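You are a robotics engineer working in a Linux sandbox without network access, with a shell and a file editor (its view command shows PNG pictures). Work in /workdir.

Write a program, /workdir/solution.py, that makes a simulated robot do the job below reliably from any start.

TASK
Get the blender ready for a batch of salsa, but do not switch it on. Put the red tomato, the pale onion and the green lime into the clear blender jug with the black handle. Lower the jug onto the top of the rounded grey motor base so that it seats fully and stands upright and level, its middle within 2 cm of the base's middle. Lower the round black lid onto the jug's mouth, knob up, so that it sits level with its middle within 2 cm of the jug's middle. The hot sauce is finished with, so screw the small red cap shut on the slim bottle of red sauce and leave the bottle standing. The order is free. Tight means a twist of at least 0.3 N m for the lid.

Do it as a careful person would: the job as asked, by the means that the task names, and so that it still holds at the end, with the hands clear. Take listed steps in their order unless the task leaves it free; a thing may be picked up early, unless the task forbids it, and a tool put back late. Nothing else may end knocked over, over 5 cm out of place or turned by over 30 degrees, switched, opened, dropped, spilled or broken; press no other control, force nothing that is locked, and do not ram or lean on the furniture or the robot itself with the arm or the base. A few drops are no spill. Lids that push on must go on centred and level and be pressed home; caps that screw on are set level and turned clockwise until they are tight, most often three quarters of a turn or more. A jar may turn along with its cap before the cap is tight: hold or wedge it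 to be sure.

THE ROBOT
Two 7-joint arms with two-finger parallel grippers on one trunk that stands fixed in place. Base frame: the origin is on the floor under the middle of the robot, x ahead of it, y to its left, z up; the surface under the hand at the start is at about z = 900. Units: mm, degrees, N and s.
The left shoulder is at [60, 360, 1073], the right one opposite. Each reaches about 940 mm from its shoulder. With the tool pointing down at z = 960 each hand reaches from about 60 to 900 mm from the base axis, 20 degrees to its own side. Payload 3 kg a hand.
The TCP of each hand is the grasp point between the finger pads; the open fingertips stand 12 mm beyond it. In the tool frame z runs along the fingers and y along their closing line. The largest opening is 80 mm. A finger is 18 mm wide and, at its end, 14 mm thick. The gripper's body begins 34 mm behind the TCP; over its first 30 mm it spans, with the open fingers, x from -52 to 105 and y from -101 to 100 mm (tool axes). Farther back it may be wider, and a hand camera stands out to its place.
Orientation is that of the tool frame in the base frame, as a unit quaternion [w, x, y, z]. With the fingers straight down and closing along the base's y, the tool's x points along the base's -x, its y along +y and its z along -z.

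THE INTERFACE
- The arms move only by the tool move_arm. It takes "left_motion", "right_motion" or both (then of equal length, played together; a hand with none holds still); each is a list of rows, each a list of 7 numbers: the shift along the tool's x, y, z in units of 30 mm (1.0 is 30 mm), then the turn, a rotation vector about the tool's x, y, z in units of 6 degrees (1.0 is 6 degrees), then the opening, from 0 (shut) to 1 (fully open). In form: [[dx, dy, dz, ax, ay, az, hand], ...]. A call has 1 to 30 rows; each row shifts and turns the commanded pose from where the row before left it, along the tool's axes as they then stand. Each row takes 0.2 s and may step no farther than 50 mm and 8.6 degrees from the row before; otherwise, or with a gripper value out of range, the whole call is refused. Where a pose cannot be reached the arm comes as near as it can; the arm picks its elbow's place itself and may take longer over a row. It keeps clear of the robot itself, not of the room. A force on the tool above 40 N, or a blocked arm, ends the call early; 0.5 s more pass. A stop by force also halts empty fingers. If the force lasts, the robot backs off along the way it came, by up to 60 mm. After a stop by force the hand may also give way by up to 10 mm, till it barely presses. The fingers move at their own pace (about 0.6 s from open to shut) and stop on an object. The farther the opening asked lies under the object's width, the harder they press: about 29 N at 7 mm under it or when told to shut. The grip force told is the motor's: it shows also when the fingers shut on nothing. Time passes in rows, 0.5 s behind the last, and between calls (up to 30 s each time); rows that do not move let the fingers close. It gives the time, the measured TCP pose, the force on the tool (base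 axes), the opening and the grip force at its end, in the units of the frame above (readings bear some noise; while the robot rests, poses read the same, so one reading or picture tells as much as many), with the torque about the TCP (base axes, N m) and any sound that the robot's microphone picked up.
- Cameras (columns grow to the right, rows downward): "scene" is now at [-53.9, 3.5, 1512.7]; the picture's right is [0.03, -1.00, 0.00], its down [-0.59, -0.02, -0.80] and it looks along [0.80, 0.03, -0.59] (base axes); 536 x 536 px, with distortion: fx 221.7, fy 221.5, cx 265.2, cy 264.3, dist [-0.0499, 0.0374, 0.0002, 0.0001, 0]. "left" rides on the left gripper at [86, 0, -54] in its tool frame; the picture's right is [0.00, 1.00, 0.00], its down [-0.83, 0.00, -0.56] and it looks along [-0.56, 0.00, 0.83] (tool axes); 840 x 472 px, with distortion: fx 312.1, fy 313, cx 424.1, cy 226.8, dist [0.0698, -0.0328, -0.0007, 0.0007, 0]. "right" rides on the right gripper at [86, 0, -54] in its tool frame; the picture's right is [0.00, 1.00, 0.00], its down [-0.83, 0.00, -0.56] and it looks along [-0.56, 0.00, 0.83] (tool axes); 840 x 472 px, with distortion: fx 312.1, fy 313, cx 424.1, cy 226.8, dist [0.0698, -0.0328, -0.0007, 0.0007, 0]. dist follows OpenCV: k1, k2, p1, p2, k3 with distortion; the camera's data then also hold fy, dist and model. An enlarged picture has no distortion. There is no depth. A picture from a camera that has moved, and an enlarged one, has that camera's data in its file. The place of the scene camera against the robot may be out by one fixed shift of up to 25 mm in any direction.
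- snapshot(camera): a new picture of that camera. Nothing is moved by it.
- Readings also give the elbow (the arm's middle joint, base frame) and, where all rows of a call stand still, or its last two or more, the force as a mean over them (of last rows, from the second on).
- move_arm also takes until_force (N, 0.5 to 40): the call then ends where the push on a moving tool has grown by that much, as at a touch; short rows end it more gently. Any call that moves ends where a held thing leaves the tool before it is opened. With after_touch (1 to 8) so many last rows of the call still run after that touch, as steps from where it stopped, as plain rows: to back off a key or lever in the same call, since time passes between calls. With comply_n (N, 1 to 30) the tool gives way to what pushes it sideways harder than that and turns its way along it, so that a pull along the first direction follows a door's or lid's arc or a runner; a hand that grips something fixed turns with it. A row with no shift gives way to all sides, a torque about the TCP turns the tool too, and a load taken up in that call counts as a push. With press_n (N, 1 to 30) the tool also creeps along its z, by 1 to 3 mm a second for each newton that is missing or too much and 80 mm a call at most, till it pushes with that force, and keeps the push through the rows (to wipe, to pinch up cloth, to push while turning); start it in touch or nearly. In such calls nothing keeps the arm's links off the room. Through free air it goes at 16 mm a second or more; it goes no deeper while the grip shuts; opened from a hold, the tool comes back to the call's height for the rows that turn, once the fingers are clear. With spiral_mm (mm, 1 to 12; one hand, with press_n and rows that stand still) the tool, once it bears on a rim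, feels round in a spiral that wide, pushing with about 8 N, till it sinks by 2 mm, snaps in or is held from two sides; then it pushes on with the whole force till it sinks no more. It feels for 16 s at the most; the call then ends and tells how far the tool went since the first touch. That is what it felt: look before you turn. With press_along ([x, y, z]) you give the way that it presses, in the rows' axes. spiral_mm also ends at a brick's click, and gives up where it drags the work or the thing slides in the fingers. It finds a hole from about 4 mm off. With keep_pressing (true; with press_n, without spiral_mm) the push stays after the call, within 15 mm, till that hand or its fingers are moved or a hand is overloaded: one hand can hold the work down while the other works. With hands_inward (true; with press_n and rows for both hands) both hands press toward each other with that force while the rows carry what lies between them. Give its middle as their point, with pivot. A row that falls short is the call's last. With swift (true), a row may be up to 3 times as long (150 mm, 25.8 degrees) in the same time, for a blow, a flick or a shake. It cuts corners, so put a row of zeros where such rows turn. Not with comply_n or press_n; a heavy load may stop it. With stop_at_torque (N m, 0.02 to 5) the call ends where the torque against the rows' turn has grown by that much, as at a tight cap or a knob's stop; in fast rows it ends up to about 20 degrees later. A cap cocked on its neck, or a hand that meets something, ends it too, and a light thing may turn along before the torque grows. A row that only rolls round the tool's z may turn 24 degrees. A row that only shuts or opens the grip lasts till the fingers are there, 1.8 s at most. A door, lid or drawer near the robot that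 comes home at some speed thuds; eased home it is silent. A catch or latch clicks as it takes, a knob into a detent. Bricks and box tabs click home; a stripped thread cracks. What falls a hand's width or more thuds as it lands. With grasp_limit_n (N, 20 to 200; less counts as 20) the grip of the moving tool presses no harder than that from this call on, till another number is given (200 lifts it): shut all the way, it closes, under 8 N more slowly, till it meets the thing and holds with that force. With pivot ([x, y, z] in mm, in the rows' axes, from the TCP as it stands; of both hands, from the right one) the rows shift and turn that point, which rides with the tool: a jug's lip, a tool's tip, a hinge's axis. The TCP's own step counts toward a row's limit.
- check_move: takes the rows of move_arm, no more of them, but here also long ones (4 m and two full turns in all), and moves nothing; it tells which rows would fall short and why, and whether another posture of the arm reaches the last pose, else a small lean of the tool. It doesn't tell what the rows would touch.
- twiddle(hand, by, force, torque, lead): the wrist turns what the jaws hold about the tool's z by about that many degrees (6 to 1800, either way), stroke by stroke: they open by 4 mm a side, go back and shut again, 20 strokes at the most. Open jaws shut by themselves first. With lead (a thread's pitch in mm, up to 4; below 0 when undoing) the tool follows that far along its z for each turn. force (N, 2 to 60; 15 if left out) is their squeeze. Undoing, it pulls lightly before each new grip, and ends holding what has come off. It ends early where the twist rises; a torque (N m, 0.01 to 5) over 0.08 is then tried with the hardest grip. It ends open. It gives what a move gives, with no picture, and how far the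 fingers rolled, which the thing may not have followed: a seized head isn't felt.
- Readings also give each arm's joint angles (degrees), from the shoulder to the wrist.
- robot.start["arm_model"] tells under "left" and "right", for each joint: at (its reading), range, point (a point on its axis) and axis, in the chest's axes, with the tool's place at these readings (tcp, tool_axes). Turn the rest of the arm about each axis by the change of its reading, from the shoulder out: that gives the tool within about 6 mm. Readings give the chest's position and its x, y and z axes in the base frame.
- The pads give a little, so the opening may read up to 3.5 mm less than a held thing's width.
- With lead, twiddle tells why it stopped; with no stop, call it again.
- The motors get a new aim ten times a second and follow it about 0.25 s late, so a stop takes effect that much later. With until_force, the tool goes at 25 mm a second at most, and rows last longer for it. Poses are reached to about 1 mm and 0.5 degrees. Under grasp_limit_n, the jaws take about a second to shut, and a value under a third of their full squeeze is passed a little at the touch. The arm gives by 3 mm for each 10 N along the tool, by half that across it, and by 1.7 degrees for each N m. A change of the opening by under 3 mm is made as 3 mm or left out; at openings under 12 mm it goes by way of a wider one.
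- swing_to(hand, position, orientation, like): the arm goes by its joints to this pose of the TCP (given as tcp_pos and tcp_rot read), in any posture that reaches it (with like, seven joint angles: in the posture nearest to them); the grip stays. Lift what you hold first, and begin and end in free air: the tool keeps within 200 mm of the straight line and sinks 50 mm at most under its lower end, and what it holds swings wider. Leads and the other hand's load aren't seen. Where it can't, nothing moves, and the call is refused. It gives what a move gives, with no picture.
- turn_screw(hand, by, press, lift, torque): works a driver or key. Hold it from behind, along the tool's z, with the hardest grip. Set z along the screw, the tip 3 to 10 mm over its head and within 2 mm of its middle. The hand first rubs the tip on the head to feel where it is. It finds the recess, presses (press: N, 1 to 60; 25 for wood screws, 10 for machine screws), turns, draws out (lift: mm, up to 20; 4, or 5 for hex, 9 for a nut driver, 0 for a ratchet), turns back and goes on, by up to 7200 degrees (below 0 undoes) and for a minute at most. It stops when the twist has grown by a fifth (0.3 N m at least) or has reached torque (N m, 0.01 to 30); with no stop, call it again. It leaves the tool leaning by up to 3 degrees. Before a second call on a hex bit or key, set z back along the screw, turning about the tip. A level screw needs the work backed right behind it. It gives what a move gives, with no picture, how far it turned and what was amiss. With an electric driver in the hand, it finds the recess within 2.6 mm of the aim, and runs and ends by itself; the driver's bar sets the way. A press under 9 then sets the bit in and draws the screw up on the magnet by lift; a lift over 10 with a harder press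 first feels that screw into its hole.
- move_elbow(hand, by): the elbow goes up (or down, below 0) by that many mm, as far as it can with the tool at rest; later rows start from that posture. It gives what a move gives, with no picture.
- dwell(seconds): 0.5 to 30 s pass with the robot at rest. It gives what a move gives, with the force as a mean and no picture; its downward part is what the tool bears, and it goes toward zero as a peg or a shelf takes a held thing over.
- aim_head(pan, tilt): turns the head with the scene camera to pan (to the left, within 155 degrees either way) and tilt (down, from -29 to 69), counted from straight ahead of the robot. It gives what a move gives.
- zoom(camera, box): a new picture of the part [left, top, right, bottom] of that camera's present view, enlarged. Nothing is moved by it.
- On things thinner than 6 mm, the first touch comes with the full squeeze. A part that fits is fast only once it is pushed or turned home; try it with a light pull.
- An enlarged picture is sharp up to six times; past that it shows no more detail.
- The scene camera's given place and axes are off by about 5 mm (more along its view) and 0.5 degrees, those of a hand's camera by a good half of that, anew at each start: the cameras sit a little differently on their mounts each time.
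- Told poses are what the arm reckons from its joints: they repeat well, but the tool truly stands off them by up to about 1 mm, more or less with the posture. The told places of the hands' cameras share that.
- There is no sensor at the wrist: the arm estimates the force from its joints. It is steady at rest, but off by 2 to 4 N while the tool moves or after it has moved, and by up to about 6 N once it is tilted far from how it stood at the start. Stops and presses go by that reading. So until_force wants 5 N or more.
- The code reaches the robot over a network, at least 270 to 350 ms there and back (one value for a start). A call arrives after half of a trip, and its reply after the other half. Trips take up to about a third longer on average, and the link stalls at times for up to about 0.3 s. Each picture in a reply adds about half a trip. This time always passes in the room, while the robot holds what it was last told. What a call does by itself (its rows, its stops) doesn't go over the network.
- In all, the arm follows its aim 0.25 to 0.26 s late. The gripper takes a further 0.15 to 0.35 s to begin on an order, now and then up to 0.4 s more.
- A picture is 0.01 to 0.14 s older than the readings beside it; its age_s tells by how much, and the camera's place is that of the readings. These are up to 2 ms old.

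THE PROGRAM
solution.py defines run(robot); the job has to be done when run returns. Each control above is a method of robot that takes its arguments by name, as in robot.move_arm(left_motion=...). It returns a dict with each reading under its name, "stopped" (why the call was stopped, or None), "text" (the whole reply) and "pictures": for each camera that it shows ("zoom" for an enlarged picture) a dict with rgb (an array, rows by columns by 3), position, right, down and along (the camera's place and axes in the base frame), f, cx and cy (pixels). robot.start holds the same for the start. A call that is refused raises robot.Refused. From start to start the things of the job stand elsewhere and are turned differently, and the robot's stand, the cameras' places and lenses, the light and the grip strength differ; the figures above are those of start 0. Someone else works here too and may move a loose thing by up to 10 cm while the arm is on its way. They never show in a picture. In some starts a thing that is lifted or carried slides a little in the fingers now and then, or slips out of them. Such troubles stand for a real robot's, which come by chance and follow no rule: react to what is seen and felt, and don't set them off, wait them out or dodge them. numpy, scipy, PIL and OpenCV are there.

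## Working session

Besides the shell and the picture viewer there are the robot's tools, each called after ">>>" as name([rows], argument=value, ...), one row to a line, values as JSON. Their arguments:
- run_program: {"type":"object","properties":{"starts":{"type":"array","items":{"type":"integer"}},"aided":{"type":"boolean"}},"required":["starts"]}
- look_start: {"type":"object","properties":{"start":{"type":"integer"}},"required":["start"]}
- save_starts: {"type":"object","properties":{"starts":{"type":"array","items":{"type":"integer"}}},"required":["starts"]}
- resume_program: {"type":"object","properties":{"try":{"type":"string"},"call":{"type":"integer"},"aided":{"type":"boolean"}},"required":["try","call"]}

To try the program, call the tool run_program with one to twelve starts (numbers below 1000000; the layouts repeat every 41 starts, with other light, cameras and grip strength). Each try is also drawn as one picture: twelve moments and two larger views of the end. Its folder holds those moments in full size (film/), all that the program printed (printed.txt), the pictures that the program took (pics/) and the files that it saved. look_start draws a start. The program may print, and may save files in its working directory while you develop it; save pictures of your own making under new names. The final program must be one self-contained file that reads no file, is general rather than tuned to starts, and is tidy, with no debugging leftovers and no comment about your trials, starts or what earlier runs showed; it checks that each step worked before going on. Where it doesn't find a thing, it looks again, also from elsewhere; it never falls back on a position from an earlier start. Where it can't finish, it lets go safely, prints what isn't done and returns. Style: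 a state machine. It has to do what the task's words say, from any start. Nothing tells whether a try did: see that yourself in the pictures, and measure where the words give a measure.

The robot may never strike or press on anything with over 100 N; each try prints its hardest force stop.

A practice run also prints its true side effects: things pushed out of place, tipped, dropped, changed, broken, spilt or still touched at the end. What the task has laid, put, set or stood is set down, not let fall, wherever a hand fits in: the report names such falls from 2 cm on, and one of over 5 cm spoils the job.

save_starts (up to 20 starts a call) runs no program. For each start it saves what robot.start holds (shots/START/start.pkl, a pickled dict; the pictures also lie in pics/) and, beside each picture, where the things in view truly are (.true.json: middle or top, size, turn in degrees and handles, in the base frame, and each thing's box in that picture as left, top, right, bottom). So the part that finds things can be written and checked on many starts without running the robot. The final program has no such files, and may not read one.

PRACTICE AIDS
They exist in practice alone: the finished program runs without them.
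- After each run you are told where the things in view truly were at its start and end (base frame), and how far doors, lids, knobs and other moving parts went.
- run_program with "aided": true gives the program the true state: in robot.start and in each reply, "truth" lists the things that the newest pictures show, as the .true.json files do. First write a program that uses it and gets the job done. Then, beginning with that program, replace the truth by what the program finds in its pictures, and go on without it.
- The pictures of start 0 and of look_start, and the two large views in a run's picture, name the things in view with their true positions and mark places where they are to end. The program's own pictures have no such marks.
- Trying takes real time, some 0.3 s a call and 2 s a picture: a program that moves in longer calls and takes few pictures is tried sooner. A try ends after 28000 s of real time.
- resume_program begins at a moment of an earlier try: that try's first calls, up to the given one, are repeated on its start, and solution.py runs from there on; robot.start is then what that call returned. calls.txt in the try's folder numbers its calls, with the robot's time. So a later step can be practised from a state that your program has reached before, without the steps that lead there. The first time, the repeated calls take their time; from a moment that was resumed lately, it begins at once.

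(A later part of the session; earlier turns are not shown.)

>>> run_program(starts=[3017,3018,3019,3020,3021,3022,3023,3024,3025,3026,3027,3028])

```text
start 3017: the program ran to its end; ended at 425 s after 210 calls; force stops 0; side effects: none; picture: runs/059_start3017/film.png
truly, at the start (base frame, mm): tomato middle [325.0, -25.0, 925.0], turned 106.0 degrees; blender jug middle [724.0, 269.0, 1003.0], turned -90.0 degrees; onion middle [340.0, 180.0, 939.0], turned -90.0 degrees; lime middle [309.0, -122.0, 923.0], turned -134.0 degrees; blender middle [540.0, 72.0, 975.0], turned -77.0 degrees; blender lid middle [505.0, 268.0, 919.0], turned -177.0 degrees; hot sauce bottle middle [402.0, -126.0, 991.0], turned 53.0 degrees; microwave time dial middle [333.0, 511.0, 1057.0], turned to 0.0 degrees (shut 0.0, open 330.0); blender drive middle [540.0, 72.0, 1046.0], turned to -0.0 degrees (shut 0.0, open 180.0); blender speed dial middle [450.0, 51.0, 985.0], turned to 0.0 degrees (shut 0.0, open 120.0); microwave start button middle [342.0, 489.0, 949.0], slid to -0.0 (shut 0.0, open 2.0)
truly, at the end (base frame, mm): tomato middle [548.0, 97.0, 1162.0], turned 129.0 degrees; blender jug middle [513.0, 59.0, 1153.0], turned -162.0 degrees; onion middle [518.0, 71.0, 1119.0], turned -156.0 degrees; lime middle [574.0, 61.0, 1130.0], turned -111.0 degrees; blender middle [540.0, 72.0, 975.0], turned -77.0 degrees; blender lid middle [539.0, 67.0, 1262.0], turned -149.0 degrees; hot sauce bottle middle [404.0, -125.0, 991.0], turned 53.0 degrees; microwave time dial middle [333.0, 511.0, 1057.0], turned to 0.0 degrees (shut 0.0, open 330.0); lid middle [404.0, -125.0, 1078.0], turned 9.0 degrees
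truly, parts that move: microwave time dial turns from 0 (shut) to 330 (open) degrees: 0 at the start, 0 to 0 on the way, 0 at the end; blender drive turns from 0 (shut) to 180 (open) degrees: -0 at the start, -0 to -0 on the way, -0 at the end; blender speed dial turns from 0 (shut) to 120 (open) degrees: 0 at the start, 0 to 0 on the way, 0 at the end; microwave start button slides from 0 (shut) to 2 (open) mm: -0 at the start, -0 to -0 on the way, -0 at the end; microwave stop button slides from 0 (shut) to 2 (open) mm: -0 at the start, -0 to -0 on the way, -0 at the end; right steel cupboard sliding door slides from 0 (shut) to 440 (open) mm: 0 at the start, 0 to 0 on the way, 0 at the end
reach: the jug is not where it was expected
The blender is ready and the sauce is shut.

start 3018: the program ran to its end; ended at 565 s after 276 calls; force stops 0; side effects: none; picture: runs/059_start3018/film.png
truly, at the start (base frame, mm): tomato middle [447.0, -269.0, 925.0], turned 110.0 degrees; blender jug middle [841.0, 83.0, 1003.0], turned -90.0 degrees; onion middle [414.0, 88.0, 939.0], turned -147.0 degrees; lime middle [475.0, -134.0, 923.0], turned 85.0 degrees; blender middle [620.0, -90.0, 975.0], turned -90.0 degrees; blender lid middle [604.0, 146.0, 919.0], turned 130.0 degrees; hot sauce bottle middle [597.0, -231.0, 991.0], turned 134.0 degrees; blender drive middle [620.0, -90.0, 1046.0], turned to -0.0 degrees (shut 0.0, open 180.0); blender speed dial middle [527.0, -90.0, 985.0], turned to 0.0 degrees (shut 0.0, open 120.0); microwave time dial middle [433.0, 361.0, 1057.0], turned to 0.0 degrees (shut 0.0, open 330.0)
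truly, at the end (base frame, mm): tomato middle [622.0, -93.0, 1174.0], turned 100.0 degrees; blender jug middle [602.0, -110.0, 1153.0], turned -138.0 degrees; onion middle [601.0, -89.0, 1119.0], turned -162.0 degrees; lime middle [656.0, -103.0, 1131.0], turned 86.0 degrees; blender middle [620.0, -90.0, 975.0], turned -90.0 degrees; blender lid middle [621.0, -93.0, 1262.0], turned 125.0 degrees; hot sauce bottle middle [605.0, -249.0, 991.0], turned 100.0 degrees; microwave time dial middle [433.0, 361.0, 1057.0], turned to 0.0 degrees (shut 0.0, open 330.0); lid middle [605.0, -249.0, 1078.0], turned 17.0 degrees
truly, parts that move: blender drive turns from 0 (shut) to 180 (open) degrees: -0 at the start, -0 to -0 on the way, -0 at the end; blender speed dial turns from 0 (shut) to 120 (open) degrees: 0 at the start, 0 to 0 on the way, 0 at the end; microwave time dial turns from 0 (shut) to 330 (open) degrees: 0 at the start, 0 to 0 on the way, 0 at the end; microwave start button slides from 0 (shut) to 2 (open) mm: -0 at the start, -0 to -0 on the way, -0 at the end; microwave stop button slides from 0 (shut) to 2 (open) mm: -0 at the start, -0 to -0 on the way, -0 at the end; microwave door turns from 0 (shut) to 100 (open) degrees: 0 at the start, 0 to 0 on the way, 0 at the end; right steel cupboard sliding door slides from 0 (shut) to 440 (open) mm: 0 at the start, 0 to 0 on the way, 0 at the end; microwave turntable turns from 0 (shut) to 90 (open) degrees: 0 at the start, 0 to 0 on the way, 0 at the end
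reach: the jug is not where it was expected
The blender is ready and the sauce is shut.

start 3019: the program ran to its end; ended at 399 s after 193 calls; force stops 0; side effects: none; picture: runs/059_start3019/film.png
truly, at the start (base frame, mm): tomato middle [478.0, -226.0, 925.0], turned 6.0 degrees; blender jug middle [753.0, 193.0, 1003.0], turned -90.0 degrees; onion middle [605.0, 28.0, 939.0], turned 170.0 degrees; lime middle [505.0, -66.0, 923.0], turned -64.0 degrees; blender middle [779.0, -40.0, 975.0], turned 23.0 degrees; blender lid middle [516.0, 216.0, 919.0], turned 102.0 degrees; hot sauce bottle middle [623.0, -214.0, 991.0], turned -180.0 degrees; microwave time dial middle [483.0, 362.0, 1057.0], turned to 0.0 degrees (shut 0.0, open 330.0)
truly, at the end (base frame, mm): tomato middle [805.0, -37.0, 1164.0], turned 12.0 degrees; blender jug middle [752.0, -35.0, 1153.0], turned 164.0 degrees; onion middle [769.0, -22.0, 1119.0], turned 175.0 degrees; lime middle [786.0, -78.0, 1131.0], turned 21.0 degrees; blender middle [779.0, -40.0, 975.0], turned 23.0 degrees; blender lid middle [776.0, -43.0, 1262.0], turned 86.0 degrees; hot sauce bottle middle [625.0, -214.0, 991.0], turned 177.0 degrees; microwave time dial middle [483.0, 362.0, 1057.0], turned to 0.0 degrees (shut 0.0, open 330.0)
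truly, parts that move: microwave time dial turns from 0 (shut) to 330 (open) degrees: 0 at the start, 0 to 0 on the way, 0 at the end; microwave start button slides from 0 (shut) to 2 (open) mm: -0 at the start, -0 to -0 on the way, -0 at the end; microwave stop button slides from 0 (shut) to 2 (open) mm: -0 at the start, -0 to -0 on the way, -0 at the end; microwave door turns from 0 (shut) to 100 (open) degrees: 0 at the start, 0 to 0 on the way, 0 at the end; blender drive turns from 0 (shut) to 180 (open) degrees: -0 at the start, -0 to -0 on the way, -0 at the end; blender speed dial turns from 0 (shut) to 120 (open) degrees: 0 at the start, 0 to 0 on the way, 0 at the end; microwave turntable turns from 0 (shut) to 90 (open) degrees: 0 at the start, 0 to 0 on the way, 0 at the end; right steel cupboard sliding door slides from 0 (shut) to 440 (open) mm: 0 at the start, 0 to 0 on the way, 0 at the end
The blender is ready and the sauce is shut.

start 3020: the program ran to its end; ended at 579 s after 286 calls; force stops 0; side effects: none; picture: runs/059_start3020/film.png
truly, at the start (base frame, mm): tomato middle [508.0, -248.0, 925.0], turned 3.0 degrees; blender jug middle [727.0, 131.0, 1003.0], turned -90.0 degrees; onion middle [513.0, 38.0, 939.0], turned -137.0 degrees; lime middle [507.0, -127.0, 923.0], turned -178.0 degrees; blender middle [690.0, -114.0, 975.0], turned -83.0 degrees; blender lid middle [514.0, 223.0, 919.0], turned -25.0 degrees; hot sauce bottle middle [653.0, -264.0, 991.0], turned -75.0 degrees; microwave time dial middle [483.0, 362.0, 1057.0], turned to 0.0 degrees (shut 0.0, open 330.0); blender drive middle [690.0, -114.0, 1046.0], turned to -0.0 degrees (shut 0.0, open 180.0); microwave start button middle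 [492.0, 340.0, 949.0], slid to -0.0 (shut 0.0, open 2.0); blender speed dial middle [598.0, -126.0, 985.0], turned to 0.0 degrees (shut 0.0, open 120.0); microwave stop button middle [492.0, 384.0, 949.0], slid to -0.0 (shut 0.0, open 2.0)
truly, at the end (base frame, mm): tomato middle [710.0, -98.0, 1161.0], turned -8.0 degrees; blender jug middle [663.0, -116.0, 1153.0], turned 179.0 degrees; onion middle [672.0, -104.0, 1119.0], turned -112.0 degrees; lime middle [712.0, -144.0, 1135.0], turned -151.0 degrees; blender middle [690.0, -114.0, 975.0], turned -83.0 degrees; blender lid middle [690.0, -118.0, 1262.0], turned -46.0 degrees; hot sauce bottle middle [655.0, -264.0, 991.0], turned -75.0 degrees; microwave time dial middle [483.0, 362.0, 1057.0], turned to 0.0 degrees (shut 0.0, open 330.0)
truly, parts that move: microwave time dial turns from 0 (shut) to 330 (open) degrees: 0 at the start, 0 to 0 on the way, 0 at the end; blender drive turns from 0 (shut) to 180 (open) degrees: -0 at the start, -0 to -0 on the way, 0 at the end; microwave start button slides from 0 (shut) to 2 (open) mm: -0 at the start, -0 to -0 on the way, -0 at the end; blender speed dial turns from 0 (shut) to 120 (open) degrees: 0 at the start, 0 to 0 on the way, 0 at the end; microwave stop button slides from 0 (shut) to 2 (open) mm: -0 at the start, -0 to -0 on the way, -0 at the end; microwave turntable turns from 0 (shut) to 90 (open) degrees: 0 at the start, 0 to 0 on the way, 0 at the end; right steel cupboard sliding door slides from 0 (shut) to 440 (open) mm: 0 at the start, 0 to 0 on the way, 0 at the end; microwave door turns from 0 (shut) to 100 (open) degrees: 0 at the start, 0 to 0 on the way, 0 at the end
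The blender is ready and the sauce is shut.

start 3021: the program ran to its end; ended at 565 s after 273 calls; force stops 0; side effects: none; picture: runs/059_start3021/film.png
truly, at the start (base frame, mm): tomato middle [486.0, -316.0, 925.0], turned -179.0 degrees; blender jug middle [826.0, 39.0, 1003.0], turned -90.0 degrees; onion middle [412.0, 7.0, 939.0], turned -67.0 degrees; lime middle [467.0, -108.0, 923.0], turned 134.0 degrees; blender middle [620.0, -140.0, 975.0], turned -90.0 degrees; blender lid middle [588.0, 80.0, 919.0], turned -102.0 degrees; hot sauce bottle middle [634.0, -261.0, 991.0], turned 177.0 degrees; blender drive middle [620.0, -140.0, 1046.0], turned to -0.0 degrees (shut 0.0, open 180.0); blender speed dial middle [527.0, -140.0, 985.0], turned to 0.0 degrees (shut 0.0, open 120.0); microwave time dial middle [433.0, 312.0, 1057.0], turned to 0.0 degrees (shut 0.0, open 330.0)
truly, at the end (base frame, mm): tomato middle [638.0, -118.0, 1162.0], turned 142.0 degrees; blender jug middle [596.0, -137.0, 1153.0], turned 168.0 degrees; onion middle [605.0, -129.0, 1119.0], turned -38.0 degrees; lime middle [652.0, -164.0, 1133.0], turned -144.0 degrees; blender middle [620.0, -140.0, 975.0], turned -90.0 degrees; blender lid middle [621.0, -141.0, 1262.0], turned -96.0 degrees; hot sauce bottle middle [633.0, -258.0, 991.0], turned 170.0 degrees; microwave time dial middle [433.0, 312.0, 1057.0], turned to 0.0 degrees (shut 0.0, open 330.0); microwave door middle [458.0, 556.0, 1051.0], turned to 0.0 degrees (shut 0.0, open 100.0)
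truly, parts that move: blender drive turns from 0 (shut) to 180 (open) degrees: -0 at the start, -0 to -0 on the way, -0 at the end; blender speed dial turns from 0 (shut) to 120 (open) degrees: 0 at the start, 0 to 0 on the way, 0 at the end; microwave time dial turns from 0 (shut) to 330 (open) degrees: 0 at the start, 0 to 0 on the way, 0 at the end; microwave door turns from 0 (shut) to 100 (open) degrees: 0 at the start, 0 to 0 on the way, 0 at the end; microwave start button slides from 0 (shut) to 2 (open) mm: -0 at the start, -0 to -0 on the way, -0 at the end; microwave stop button slides from 0 (shut) to 2 (open) mm: -0 at the start, -0 to -0 on the way, -0 at the end; right steel cupboard sliding door slides from 0 (shut) to 440 (open) mm: 0 at the start, 0 to 0 on the way, 0 at the end
The cap is nowhere to be seen.
reach: the right arm took another posture
The blender is ready and the sauce is shut.

start 3022: the program ran to its end; ended at 425 s after 205 calls; force stops 0; side effects: none; picture: runs/059_start3022/film.png
truly, at the start (base frame, mm): tomato middle [476.0, -223.0, 925.0], turned -8.0 degrees; blender jug middle [694.0, 176.0, 1003.0], turned -90.0 degrees; onion middle [416.0, 32.0, 939.0], turned 112.0 degrees; lime middle [448.0, -111.0, 923.0], turned -27.0 degrees; blender middle [620.0, -90.0, 975.0], turned -90.0 degrees; blender lid middle [434.0, 218.0, 919.0], turned -74.0 degrees; hot sauce bottle middle [617.0, -275.0, 991.0], turned 12.0 degrees; blender drive middle [620.0, -90.0, 1046.0], turned to -0.0 degrees (shut 0.0, open 180.0); blender speed dial middle [527.0, -90.0, 985.0], turned to 0.0 degrees (shut 0.0, open 120.0); microwave time dial middle [433.0, 361.0, 1057.0], turned to 0.0 degrees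 (shut 0.0, open 330.0)
truly, at the end (base frame, mm): tomato middle [643.0, -113.0, 1160.0], turned 16.0 degrees; blender jug middle [602.0, -104.0, 1153.0], turned -141.0 degrees; onion middle [632.0, -73.0, 1119.0], turned 86.0 degrees; lime middle [593.0, -111.0, 1130.0], turned -42.0 degrees; blender middle [620.0, -90.0, 975.0], turned -90.0 degrees; blender lid middle [621.0, -88.0, 1262.0], turned -63.0 degrees; hot sauce bottle middle [620.0, -275.0, 991.0], turned 6.0 degrees; microwave time dial middle [433.0, 361.0, 1057.0], turned to 0.0 degrees (shut 0.0, open 330.0); lid middle [620.0, -275.0, 1078.0], turned -1.0 degrees
truly, parts that move: blender drive turns from 0 (shut) to 180 (open) degrees: -0 at the start, -0 to -0 on the way, -0 at the end; blender speed dial turns from 0 (shut) to 120 (open) degrees: 0 at the start, 0 to 0 on the way, 0 at the end; microwave time dial turns from 0 (shut) to 330 (open) degrees: 0 at the start, 0 to 0 on the way, 0 at the end; microwave start button slides from 0 (shut) to 2 (open) mm: -0 at the start, -0 to -0 on the way, -0 at the end; microwave stop button slides from 0 (shut) to 2 (open) mm: -0 at the start, -0 to -0 on the way, -0 at the end; microwave turntable turns from 0 (shut) to 90 (open) degrees: 0 at the start, 0 to 0 on the way, 0 at the end; microwave door turns from 0 (shut) to 100 (open) degrees: 0 at the start, 0 to 0 on the way, 0 at the end; right steel cupboard sliding door slides from 0 (shut) to 440 (open) mm: 0 at the start, 0 to 0 on the way, 0 at the end
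The blender is ready and the sauce is shut.

start 3023: the program ran to its end; ended at 417 s after 196 calls; force stops 0; side effects: none; picture: runs/059_start3023/film.png
truly, at the start (base frame, mm): tomato middle [495.0, -180.0, 925.0], turned 76.0 degrees; blender jug middle [655.0, 200.0, 1003.0], turned -90.0 degrees; onion middle [459.0, 81.0, 939.0], turned -174.0 degrees; lime middle [402.0, -113.0, 923.0], turned -94.0 degrees; blender middle [704.0, -27.0, 975.0], turned -138.0 degrees; blender lid middle [460.0, 230.0, 919.0], turned -90.0 degrees; hot sauce bottle middle [772.0, -219.0, 991.0], turned 8.0 degrees; microwave time dial middle [433.0, 411.0, 1057.0], turned to 0.0 degrees (shut 0.0, open 330.0); blender drive middle [704.0, -27.0, 1046.0], turned to -0.0 degrees (shut 0.0, open 180.0)
truly, at the end (base frame, mm): tomato middle [715.0, -62.0, 1164.0], turned 20.0 degrees; blender jug middle [680.0, -40.0, 1153.0], turned -157.0 degrees; onion middle [723.0, -25.0, 1119.0], turned 173.0 degrees; lime middle [667.0, -41.0, 1136.0], turned 85.0 degrees; blender middle [704.0, -27.0, 975.0], turned -138.0 degrees; blender lid middle [703.0, -31.0, 1262.0], turned -80.0 degrees; hot sauce bottle middle [772.0, -219.0, 991.0], turned 9.0 degrees; microwave time dial middle [433.0, 411.0, 1057.0], turned to 0.0 degrees (shut 0.0, open 330.0)
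truly, parts that move: microwave time dial turns from 0 (shut) to 330 (open) degrees: 0 at the start, 0 to 0 on the way, 0 at the end; blender drive turns from 0 (shut) to 180 (open) degrees: -0 at the start, -0 to -0 on the way, -0 at the end; blender speed dial turns from 0 (shut) to 120 (open) degrees: 0 at the start, 0 to 0 on the way, 0 at the end; microwave start button slides from 0 (shut) to 2 (open) mm: -0 at the start, -0 to -0 on the way, -0 at the end; microwave stop button slides from 0 (shut) to 2 (open) mm: -0 at the start, -0 to -0 on the way, -0 at the end; microwave turntable turns from 0 (shut) to 90 (open) degrees: 0 at the start, 0 to 0 on the way, 0 at the end; right steel cupboard sliding door slides from 0 (shut) to 440 (open) mm: 0 at the start, 0 to 0 on the way, 0 at the end; microwave door turns from 0 (shut) to 100 (open) degrees: 0 at the start, 0 to 0 on the way, 0 at the end
The blender is ready and the sauce is shut.

start 3024: the program ran to its end; ended at 482 s after 228 calls; force stops 0; side effects: none; picture: runs/059_start3024/film.png
truly, at the start (base frame, mm): tomato middle [541.0, -239.0, 925.0], turned -180.0 degrees; blender jug middle [825.0, 81.0, 1003.0], turned -90.0 degrees; onion middle [436.0, 54.0, 939.0], turned 7.0 degrees; lime middle [593.0, 42.0, 923.0], turned -174.0 degrees; blender middle [620.0, -90.0, 975.0], turned -90.0 degrees; blender lid middle [441.0, 214.0, 919.0], turned -110.0 degrees; hot sauce bottle middle [398.0, -133.0, 991.0], turned 105.0 degrees; microwave time dial middle [433.0, 362.0, 1057.0], turned to 0.0 degrees (shut 0.0, open 330.0); blender drive middle [620.0, -90.0, 1046.0], turned to -0.0 degrees (shut 0.0, open 180.0); blender speed dial middle [527.0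, -90.0, 985.0], turned to 0.0 degrees (shut 0.0, open 120.0)
truly, at the end (base frame, mm): tomato middle [634.0, -62.0, 1166.0], turned -149.0 degrees; blender jug middle [603.0, -107.0, 1153.0], turned -133.0 degrees; onion middle [601.0, -78.0, 1119.0], turned 3.0 degrees; lime middle [654.0, -103.0, 1134.0], turned -127.0 degrees; blender middle [620.0, -90.0, 975.0], turned -90.0 degrees; blender lid middle [621.0, -89.0, 1262.0], turned -121.0 degrees; hot sauce bottle middle [395.0, -134.0, 991.0], turned 99.0 degrees; microwave time dial middle [433.0, 362.0, 1057.0], turned to 0.0 degrees (shut 0.0, open 330.0); lid middle [395.0, -134.0, 1078.0], turned -16.0 degrees
truly, parts that move: microwave time dial turns from 0 (shut) to 330 (open) degrees: 0 at the start, 0 to 0 on the way, 0 at the end; blender drive turns from 0 (shut) to 180 (open) degrees: -0 at the start, -0 to -0 on the way, 0 at the end; blender speed dial turns from 0 (shut) to 120 (open) degrees: 0 at the start, 0 to 0 on the way, 0 at the end; microwave start button slides from 0 (shut) to 2 (open) mm: -0 at the start, -0 to -0 on the way, -0 at the end; microwave stop button slides from 0 (shut) to 2 (open) mm: -0 at the start, -0 to -0 on the way, -0 at the end; microwave door turns from 0 (shut) to 100 (open) degrees: 0 at the start, 0 to 0 on the way, 0 at the end; microwave turntable turns from 0 (shut) to 90 (open) degrees: 0 at the start, 0 to 0 on the way, 0 at the end; right steel cupboard sliding door slides from 0 (shut) to 440 (open) mm: 0 at the start, 0 to 0 on the way, 0 at the end
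reach: the jug is not where it was expected
reach: the jug is not where it was expected
carry: the tomato is not in the hand
The blender is ready and the sauce is shut.

start 3025: the program ran to its end; ended at 522 s after 250 calls; force stops 0; side effects: none; picture: runs/059_start3025/film.png
truly, at the start (base frame, mm): tomato middle [490.0, 231.0, 925.0], turned 158.0 degrees; blender jug middle [550.0, 638.0, 1003.0], turned -45.0 degrees; onion middle [360.0, 373.0, 939.0], turned -85.0 degrees; lime middle [506.0, 424.0, 923.0], turned -32.0 degrees; blender middle [767.0, 503.0, 975.0], turned 125.0 degrees; blender lid middle [363.0, 581.0, 919.0], turned -141.0 degrees; hot sauce bottle middle [403.0, 267.0, 991.0], turned 77.0 degrees; right wall cupboard door middle [510.0, 617.0, 1799.0], turned to 0.0 degrees (shut 0.0, open 108.0)
truly, at the end (base frame, mm): tomato middle [744.0, 481.0, 1163.0], turned 111.0 degrees; blender jug middle [760.0, 525.0, 1153.0], turned 108.0 degrees; onion middle [751.0, 517.0, 1119.0], turned 107.0 degrees; lime middle [795.0, 476.0, 1137.0], turned -146.0 degrees; blender middle [767.0, 503.0, 975.0], turned 125.0 degrees; blender lid middle [767.0, 501.0, 1262.0], turned 172.0 degrees; hot sauce bottle middle [402.0, 269.0, 991.0], turned 76.0 degrees; lid middle [402.0, 269.0, 1078.0], turned 36.0 degrees
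truly, parts that move: right wall cupboard door turns from 0 (shut) to 108 (open) degrees: 0 at the start, 0 to 0 on the way, 0 at the end; blender drive turns from 0 (shut) to 180 (open) degrees: -0 at the start, -0 to -0 on the way, 0 at the end; microwave start button slides from 0 (shut) to 2 (open) mm: -0 at the start, -0 to -0 on the way, -0 at the end; blender speed dial turns from 0 (shut) to 120 (open) degrees: 0 at the start, 0 to 0 on the way, 0 at the end; microwave time dial turns from 0 (shut) to 330 (open) degrees: 0 at the start, 0 to 0 on the way, 0 at the end; microwave stop button slides from 0 (shut) to 2 (open) mm: -0 at the start, -0 to -0 on the way, -0 at the end; microwave door turns from 0 (shut) to 100 (open) degrees: 0 at the start, 0 to 0 on the way, 0 at the end; right steel cupboard sliding door slides from 0 (shut) to 440 (open) mm: 0 at the start, 0 to 0 on the way, 0 at the end
The blender is ready and the sauce is shut.

start 3026: the program ran to its end; ended at 437 s after 190 calls; force stops 0; side effects: none; picture: runs/059_start3026/film.png
truly, at the start (base frame, mm): tomato middle [417.0, -304.0, 925.0], turned -89.0 degrees; blender jug middle [747.0, 144.0, 1003.0], turned -90.0 degrees; onion middle [467.0, -8.0, 939.0], turned -8.0 degrees; lime middle [653.0, -163.0, 923.0], turned -8.0 degrees; blender middle [794.0, -139.0, 975.0], turned 95.0 degrees; blender lid middle [455.0, 147.0, 919.0], turned -12.0 degrees; hot sauce bottle middle [566.0, -272.0, 991.0], turned 147.0 degrees; microwave time dial middle [433.0, 312.0, 1057.0], turned to 0.0 degrees (shut 0.0, open 330.0)
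truly, at the end (base frame, mm): tomato middle [761.0, -147.0, 1164.0], turned -109.0 degrees; blender jug middle [788.0, -167.0, 1153.0], turned -95.0 degrees; onion middle [788.0, -120.0, 1119.0], turned 66.0 degrees; lime middle [800.0, -178.0, 1132.0], turned 30.0 degrees; blender middle [794.0, -139.0, 975.0], turned 95.0 degrees; blender lid middle [791.0, -144.0, 1262.0], turned -15.0 degrees; hot sauce bottle middle [568.0, -276.0, 991.0], turned 154.0 degrees; microwave time dial middle [433.0, 312.0, 1057.0], turned to 0.0 degrees (shut 0.0, open 330.0); lid middle [568.0, -276.0, 1077.0], turned 0.0 degrees; microwave door middle [458.0, 556.0, 1051.0], turned to 0.0 degrees (shut 0.0, open 100.0)
truly, parts that move: microwave time dial turns from 0 (shut) to 330 (open) degrees: 0 at the start, 0 to 0 on the way, 0 at the end; microwave door turns from 0 (shut) to 100 (open) degrees: 0 at the start, 0 to 0 on the way, 0 at the end; blender drive turns from 0 (shut) to 180 (open) degrees: -0 at the start, -0 to -0 on the way, 0 at the end; microwave start button slides from 0 (shut) to 2 (open) mm: -0 at the start, -0 to -0 on the way, -0 at the end; microwave stop button slides from 0 (shut) to 2 (open) mm: -0 at the start, -0 to -0 on the way, -0 at the end; microwave turntable turns from 0 (shut) to 90 (open) degrees: 0 at the start, 0 to 0 on the way, 0 at the end; blender speed dial turns from 0 (shut) to 120 (open) degrees: 0 at the start, 0 to 0 on the way, 0 at the end; right steel cupboard sliding door slides from 0 (shut) to 440 (open) mm: 0 at the start, 0 to 0 on the way, 0 at the end
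The blender is ready and the sauce is shut.

start 3027: the program ran to its end; ended at 427 s after 197 calls; force stops 0; side effects: none; picture: runs/059_start3027/film.png
truly, at the start (base frame, mm): tomato middle [453.0, -170.0, 925.0], turned -24.0 degrees; blender jug middle [764.0, 219.0, 1003.0], turned -90.0 degrees; onion middle [603.0, -1.0, 939.0], turned 29.0 degrees; lime middle [450.0, 69.0, 923.0], turned 159.0 degrees; blender middle [807.0, -46.0, 975.0], turned 11.0 degrees; blender lid middle [517.0, 274.0, 919.0], turned -134.0 degrees; hot sauce bottle middle [647.0, -202.0, 991.0], turned 23.0 degrees; microwave time dial middle [483.0, 412.0, 1057.0], turned to 0.0 degrees (shut 0.0, open 330.0)
truly, at the end (base frame, mm): tomato middle [817.0, -20.0, 1165.0], turned 36.0 degrees; blender jug middle [783.0, -48.0, 1153.0], turned -178.0 degrees; onion middle [828.0, -53.0, 1119.0], turned 51.0 degrees; lime middle [770.0, -46.0, 1141.0], turned -40.0 degrees; blender middle [807.0, -46.0, 975.0], turned 11.0 degrees; blender lid middle [810.0, -47.0, 1262.0], turned -170.0 degrees; hot sauce bottle middle [647.0, -204.0, 991.0], turned 20.0 degrees; microwave time dial middle [483.0, 412.0, 1057.0], turned to 0.0 degrees (shut 0.0, open 330.0)
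truly, parts that move: microwave time dial turns from 0 (shut) to 330 (open) degrees: 0 at the start, 0 to 0 on the way, 0 at the end; microwave start button slides from 0 (shut) to 2 (open) mm: -0 at the start, -0 to -0 on the way, -0 at the end; microwave stop button slides from 0 (shut) to 2 (open) mm: -0 at the start, -0 to -0 on the way, -0 at the end; blender drive turns from 0 (shut) to 180 (open) degrees: -0 at the start, -0 to -0 on the way, -0 at the end; blender speed dial turns from 0 (shut) to 120 (open) degrees: 0 at the start, 0 to 0 on the way, 0 at the end; microwave turntable turns from 0 (shut) to 90 (open) degrees: 0 at the start, 0 to 0 on the way, 0 at the end; right steel cupboard sliding door slides from 0 (shut) to 440 (open) mm: 0 at the start, 0 to 0 on the way, 0 at the end; microwave door turns from 0 (shut) to 100 (open) degrees: 0 at the start, 0 to 0 on the way, 0 at the end
The blender is ready and the sauce is shut.

start 3028: the program ran to its end; ended at 493 s after 246 calls; force stops 0; side effects: none; picture: runs/059_start3028/film.png
truly, at the start (base frame, mm): tomato middle [509.0, -191.0, 925.0], turned -2.0 degrees; blender jug middle [724.0, 95.0, 1003.0], turned -90.0 degrees; onion middle [506.0, 50.0, 939.0], turned 96.0 degrees; lime middle [523.0, -110.0, 923.0], turned -21.0 degrees; blender middle [826.0, -129.0, 975.0], turned -5.0 degrees; blender lid middle [499.0, 208.0, 919.0], turned 179.0 degrees; hot sauce bottle middle [672.0, -241.0, 991.0], turned 148.0 degrees; microwave time dial middle [483.0, 361.0, 1057.0], turned to 0.0 degrees (shut 0.0, open 330.0); microwave start button middle [492.0, 339.0, 949.0], slid to -0.0 (shut 0.0, open 2.0); blender drive middle [826.0, -129.0,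 1046.0], turned to -0.0 degrees (shut 0.0, open 180.0)
truly, at the end (base frame, mm): tomato middle [832.0, -104.0, 1167.0], turned 130.0 degrees; blender jug middle [843.0, -150.0, 1153.0], turned -47.0 degrees; onion middle [804.0, -131.0, 1119.0], turned 108.0 degrees; lime middle [860.0, -134.0, 1141.0], turned 39.0 degrees; blender middle [826.0, -129.0, 975.0], turned -5.0 degrees; blender lid middle [828.0, -132.0, 1262.0], turned 177.0 degrees; hot sauce bottle middle [674.0, -240.0, 991.0], turned 156.0 degrees; microwave time dial middle [483.0, 361.0, 1057.0], turned to 0.0 degrees (shut 0.0, open 330.0)
truly, parts that move: microwave time dial turns from 0 (shut) to 330 (open) degrees: 0 at the start, 0 to 0 on the way, 0 at the end; microwave start button slides from 0 (shut) to 2 (open) mm: -0 at the start, -0 to -0 on the way, -0 at the end; blender drive turns from 0 (shut) to 180 (open) degrees: -0 at the start, -0 to -0 on the way, 0 at the end; blender speed dial turns from 0 (shut) to 120 (open) degrees: 0 at the start, 0 to 0 on the way, 0 at the end; microwave stop button slides from 0 (shut) to 2 (open) mm: -0 at the start, -0 to -0 on the way, -0 at the end; right steel cupboard sliding door slides from 0 (shut) to 440 (open) mm: 0 at the start, 0 to 0 on the way, 0 at the end; microwave door turns from 0 (shut) to 100 (open) degrees: 0 at the start, 0 to 0 on the way, 0 at the end; microwave turntable turns from 0 (shut) to 90 (open) degrees: 0 at the start, 0 to 0 on the way, 0 at the end
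reach: the jug is not where it was expected
The blender is ready and the sauce is shut.
```

```bash
cd /workdir && cat dev/caps.py && python3 dev/caps.py 059 && cat runs/059_start3021/printed.txt && ls runs/059_start3021/pics | wc -l
```

```text
import cv2,glob,json,sys,numpy as np
ims=[]
for d in sorted(glob.glob(f'/workdir/runs/{sys.argv[1]}_start*')):
    F=sorted([f for f in glob.glob(d+'/pics/*.png') if '/000_' not in f],key=lambda f:int(f.split('/')[-1].split('_')[0]))
    L=[l.split() for l in open(d+'/calls.txt') if l[0].isdigit()]
    snaps=[int(l[0]) for l in L if l[-1]=='snapshot']; tw=[int(l[0]) for l in L if l[-1]=='twiddle']
    if not tw: print(d,'no twiddle'); continue
    c=min(s for s in snaps if s>tw[-1]); im=cv2.imread(F[snaps.index(c)])[110:310,345:505].copy()
    cv2.putText(im,d.split('start')[-1],(3,16),0,.55,(0,255,255),1); ims.append(im)
while len(ims)%6: ims.append(0*ims[0])
cv2.imwrite('/workdir/v/a.png',np.vstack([np.hstack(ims[i:i+6]) for i in range(0,len(ims),6)]))
The cap is nowhere to be seen.
reach: the right arm took another posture
The blender is ready and the sauce is shut.
192
```

View /workdir/runs/059_start3021/film.png

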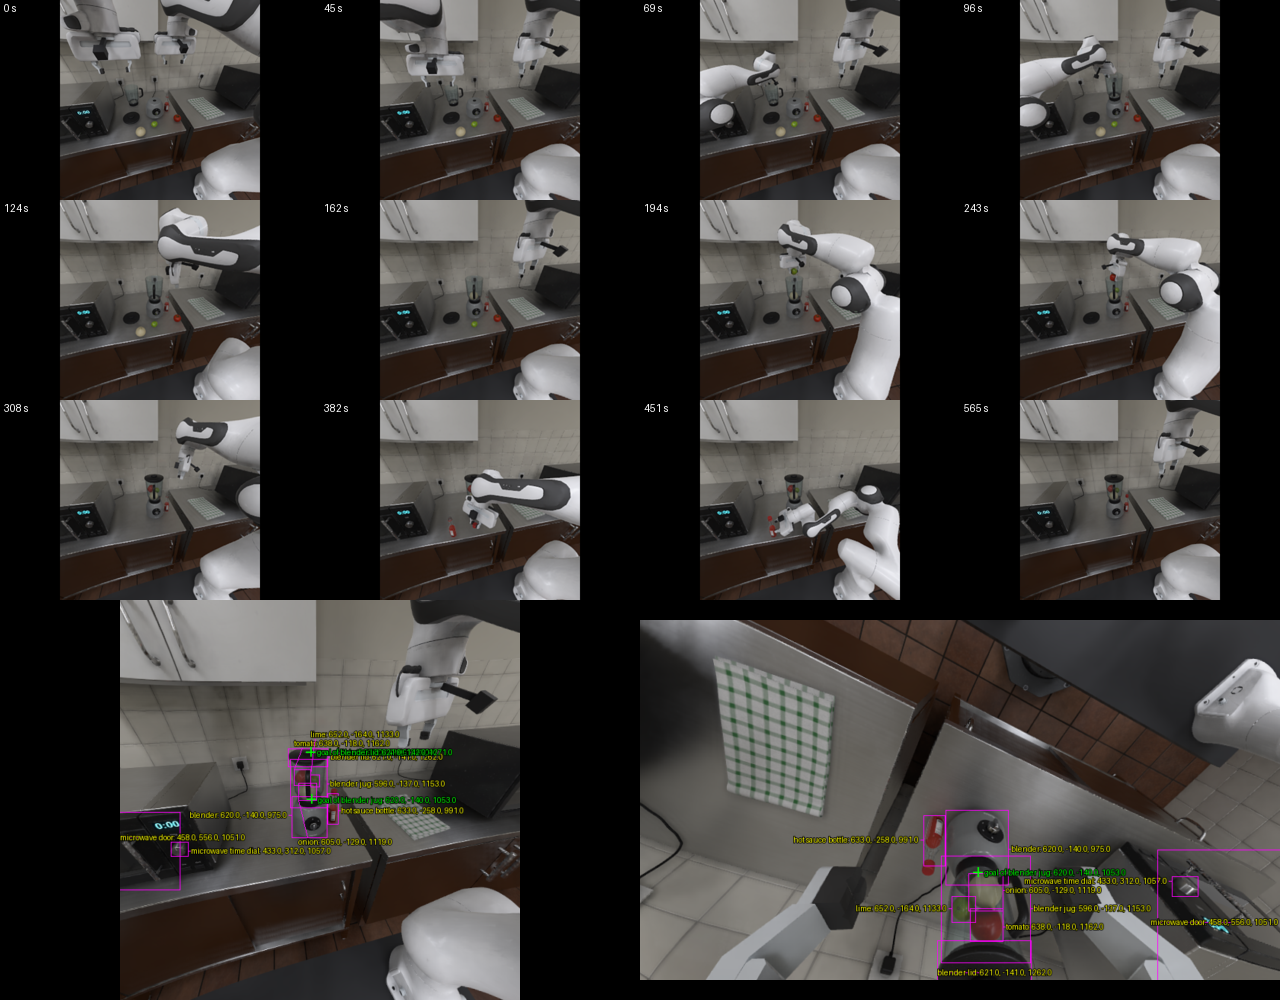

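View /workdir/v/a.png

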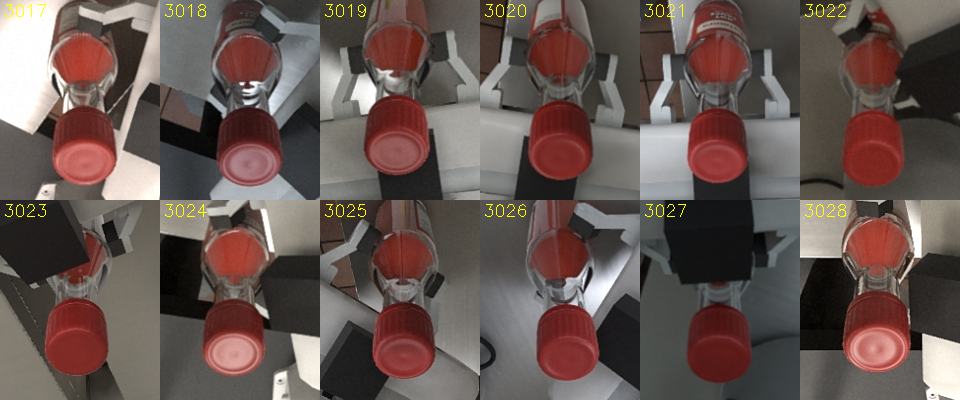

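```bash
cd /workdir && grep -n "nowhere to be seen" -B28 -A14 solution.py | head -120; grep -c . runs/059_start3024/calls.txt; cat runs/059_start3024/printed.txt
```

```text
1176-                state = "recover" if self.tries["recover"] < 40 else "give_up"
1177-
1178-    # ---- states
1179-
1180-    def orient(self):
1181-        """Calibrates the hand cameras and finds the counter."""
1182-        views = [self.body.calibrate(hand) for hand in HANDS]
1183-        self.world.origin, self.world.turn, _ = find_room(views)
1184-        self.tactics.aim_rest(np.array([620.0, 0, COUNTER]))
1185-        for hand in HANDS:
1186-            self.body.swing(hand, self.tactics.arms[hand], [self.body.posture(hand), self.tactics.rest[hand]])
1187-        self.views = views + [self.body.view(hand) for hand in HANDS]
1188-        self.world.origin, self.world.turn, _ = find_room(self.views)
1189-        self.tactics.aim_rest(self.world.from_room(np.array([250, 300, COUNTER])))
1190-        return "survey"
1191-
1192-    def survey(self):
1193-        """With both hands at rest, checks where the things are; looks from elsewhere for any that are lost."""
1194-        self.rest_hands()
1195-        views, self.views = self.views or [self.body.view(hand) for hand in HANDS], []
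1196-        self.overview = dict(zip(HANDS, views[-2:]))
1197-        self.find_things(views, SCORES)
1198-        targets = [self.world.place[name] for name in self.lost if name in self.world.place]
1199-        targets += list(self.world.from_room(np.array([(330, 90, 900), (330, 380, 900), (120, 430, 900), (120, 130, 900.0)])))
1200-        for target in targets:
1201-            if self.lost:
1202-                self.find_things(self.look_at(target), self.lost.copy())
1203-        for name in self.lost:
1204:            print(f"The {name} is nowhere to be seen.")
1205-            self.world.place.pop(name, None)
1206-        self.lost.clear()
1207-        self.rest_hands()
1208-        return "choose"
1209-
1210-    def choose(self):
1211-        """Plans the first open step that can be done now."""
1212-        if self.steps is None:
1213-            first = {"base", "bottle", "cap"} <= set(self.world.place) and self.tactics.sauce_goes_first(self.world)
1214-            self.steps = [*SAUCE_STEPS, *BLENDER_STEPS] if first else [*BLENDER_STEPS, *SAUCE_STEPS]
1215-        left = [step for step in self.steps if step not in self.done and self.tries[step] < MOST_TRIES]
1216-        for step in left:
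1217-            if not set(WAITS_FOR.get(step, ())) & set(left):
1218-                self.plan = self.plan_step(step) or self.plan_step(step)
228
reach: the jug is not where it was expected
reach: the jug is not where it was expected
carry: the tomato is not in the hand
The blender is ready and the sauce is shut.
```

View /workdir/runs/059_start3024/film.png

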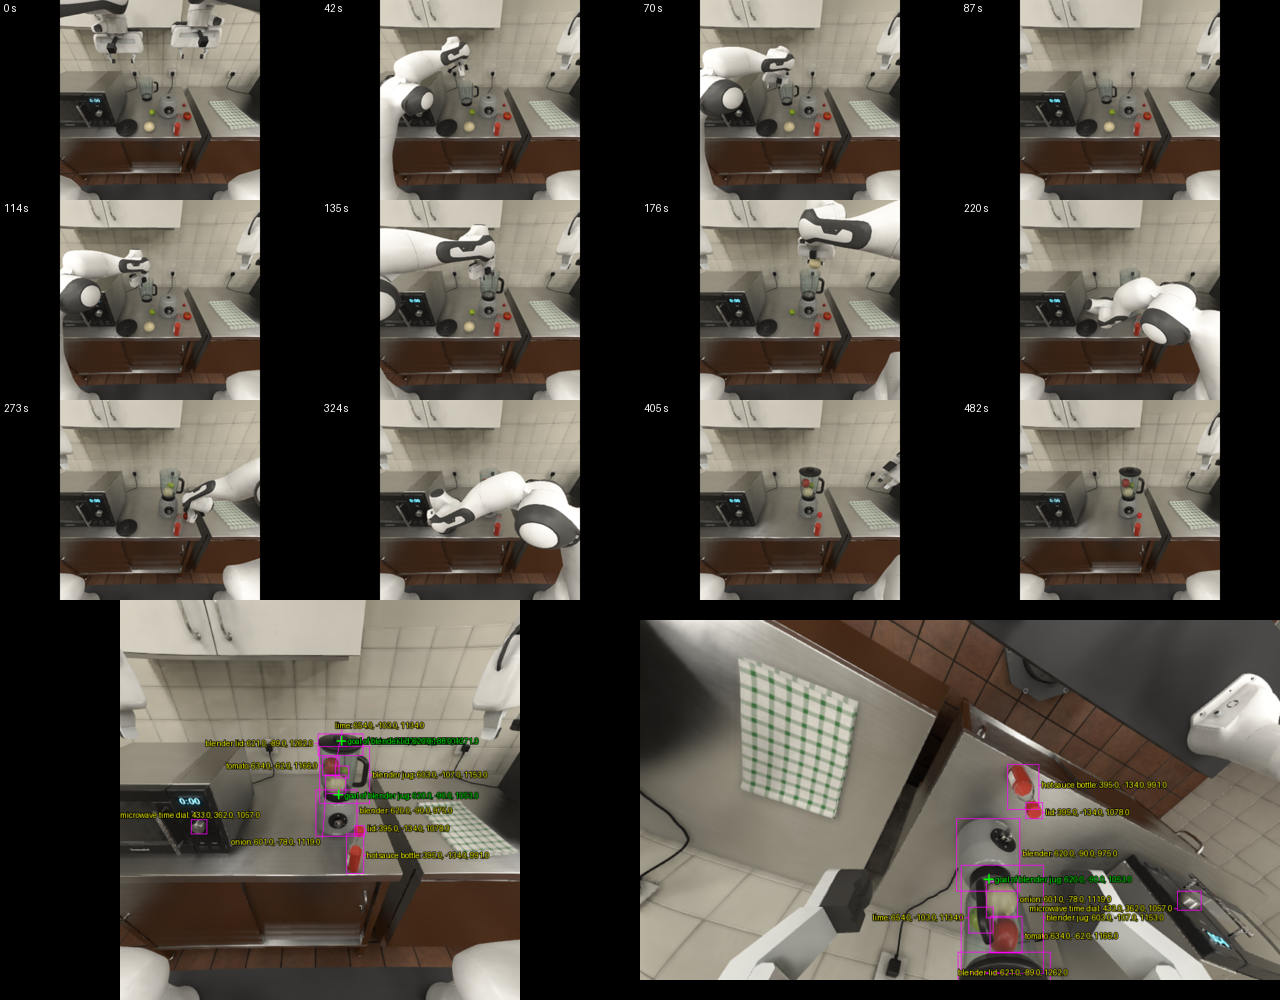

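```bash
cd /workdir && ls runs/059_start3024; sed -n 95,165p runs/059_start3024/calls.txt | paste - - - - ; grep -n "is not in the hand" -B25 -A10 solution.py | head -120
```

```text
calls.txt
film
film.png
pics
printed.txt
solution.py
95 216.9 s snapshot	96 219.5 s move_arm	97 219.9 s snapshot	98 222.4 s move_arm
99 223.9 s move_arm	100 228.4 s move_arm	101 232.8 s move_arm	102 234.1 s move_arm
103 234.4 s snapshot	104 237.7 s move_arm	105 239.4 s move_arm	106 241.6 s move_arm
107 242.0 s snapshot	108 245.1 s swing_to	109 247.9 s swing_to	110 249.2 s move_arm
111 249.5 s snapshot	112 250.1 s snapshot	113 255.3 s swing_to	114 257.2 s swing_to
115 258.5 s move_arm	116 258.9 s snapshot	117 262.3 s move_arm	118 262.7 s snapshot
119 265.0 s move_arm	120 265.4 s snapshot	121 268.0 s move_arm	122 269.9 s move_arm
123 271.6 s move_arm	124 273.4 s move_arm	125 274.7 s move_arm	126 276.0 s move_arm
127 277.7 s move_arm	128 279.4 s move_arm	129 280.7 s move_arm	130 282.1 s move_arm
131 287.0 s move_arm	132 290.1 s move_arm	133 291.8 s move_arm	134 293.0 s move_arm
135 294.7 s move_arm	136 296.7 s move_arm	137 298.8 s swing_to	138 300.8 s swing_to
139 301.2 s snapshot	140 301.7 s snapshot	141 308.0 s swing_to	142 310.6 s swing_to
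143 311.9 s swing_to	144 313.1 s move_arm	145 313.5 s snapshot	146 317.2 s move_arm
147 317.6 s snapshot	148 319.9 s move_arm	149 320.2 s snapshot	150 322.8 s move_arm
151 324.3 s move_arm	152 324.6 s snapshot	153 329.5 s move_arm	154 329.8 s snapshot
155 331.1 s move_arm	156 335.3 s move_arm	157 335.7 s snapshot	158 337.0 s move_arm
159 337.4 s snapshot	160 339.0 s move_arm	161 343.7 s move_arm	162 345.4 s move_arm
163 347.7 s move_arm	164 348.1 s snapshot	165 351.1 s swing_to	
1582-            body.grip(hand, opening)
1583-
1584-    def let_go(self):
1585-        """Opens the hand and draws it clear. The thing is taken to be where it was left, till it has been seen."""
1586-        plan, world = self.plan, self.world
1587-        place = self.body.pose(plan.hand)[0]
1588-        at_start, at_end = norm(place - plan.place), norm(place - plan.end)
1589-        if at_end < min(at_start, 80):
1590-            sunk = SEATS[plan.name][0] if plan.name in SEATS and plan.goal != "counter" else 0
1591-            world.place[plan.name], world.yaw[plan.name] = plan.foot - sunk * UP, world.yaw[plan.name] + plan.turn
1592-            if "end_lean" in plan:
1593-                mouth = plan.end_axes @ plan.axes.T @ world.cap_mouth
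1594-                world.cap_mouth = np.sign(mouth[2]) * UP if abs(mouth[2]) > 0.7 else unit(flat(mouth))
1595-        self.lost.add(plan.name)
1596-        if plan.name == "cap" and world.place["cap"][2] > COUNTER + 50:
1597-            self.stow("cap")
1598-        self.in_hand, self.backs[plan.hand] = None, (GRIPS[plan.name][0], 60 if min(at_start, at_end) < 100 else 0)
1599-        self.back_off(plan.hand)
1600-
1601-    def holding(self):
1602-        hand, (least, most) = self.plan.hand, HOLDS[self.plan.name][2:]
1603-        return least < self.body.read(hand, "opening") < most and self.body.read(hand, "grip_force") > 0.6
1604-
1605-    def check_hold(self):
1606-        if not self.holding():
1607:            raise Trouble(f"the {self.plan.name} is not in the hand")
1608-
1609-    def corrected(self, pose):
1610-        """The pose that puts the held thing where this planned pose would, given how it now sits in the fingers."""
1611-        (place, axes), (tilt, foot) = pose, self.in_hand
1612-        return place + axes @ (-self.plan.offset @ self.plan.axes - tilt @ foot), axes @ tilt
1613-
1614-    def above_end(self):
1615-        """How much higher the held thing is than the plan would have it at its end."""
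1616-        return self.body.pose(self.plan.hand)[0][2] - self.corrected((self.plan.end, self.plan.end_axes))[0][2]
1617-
```

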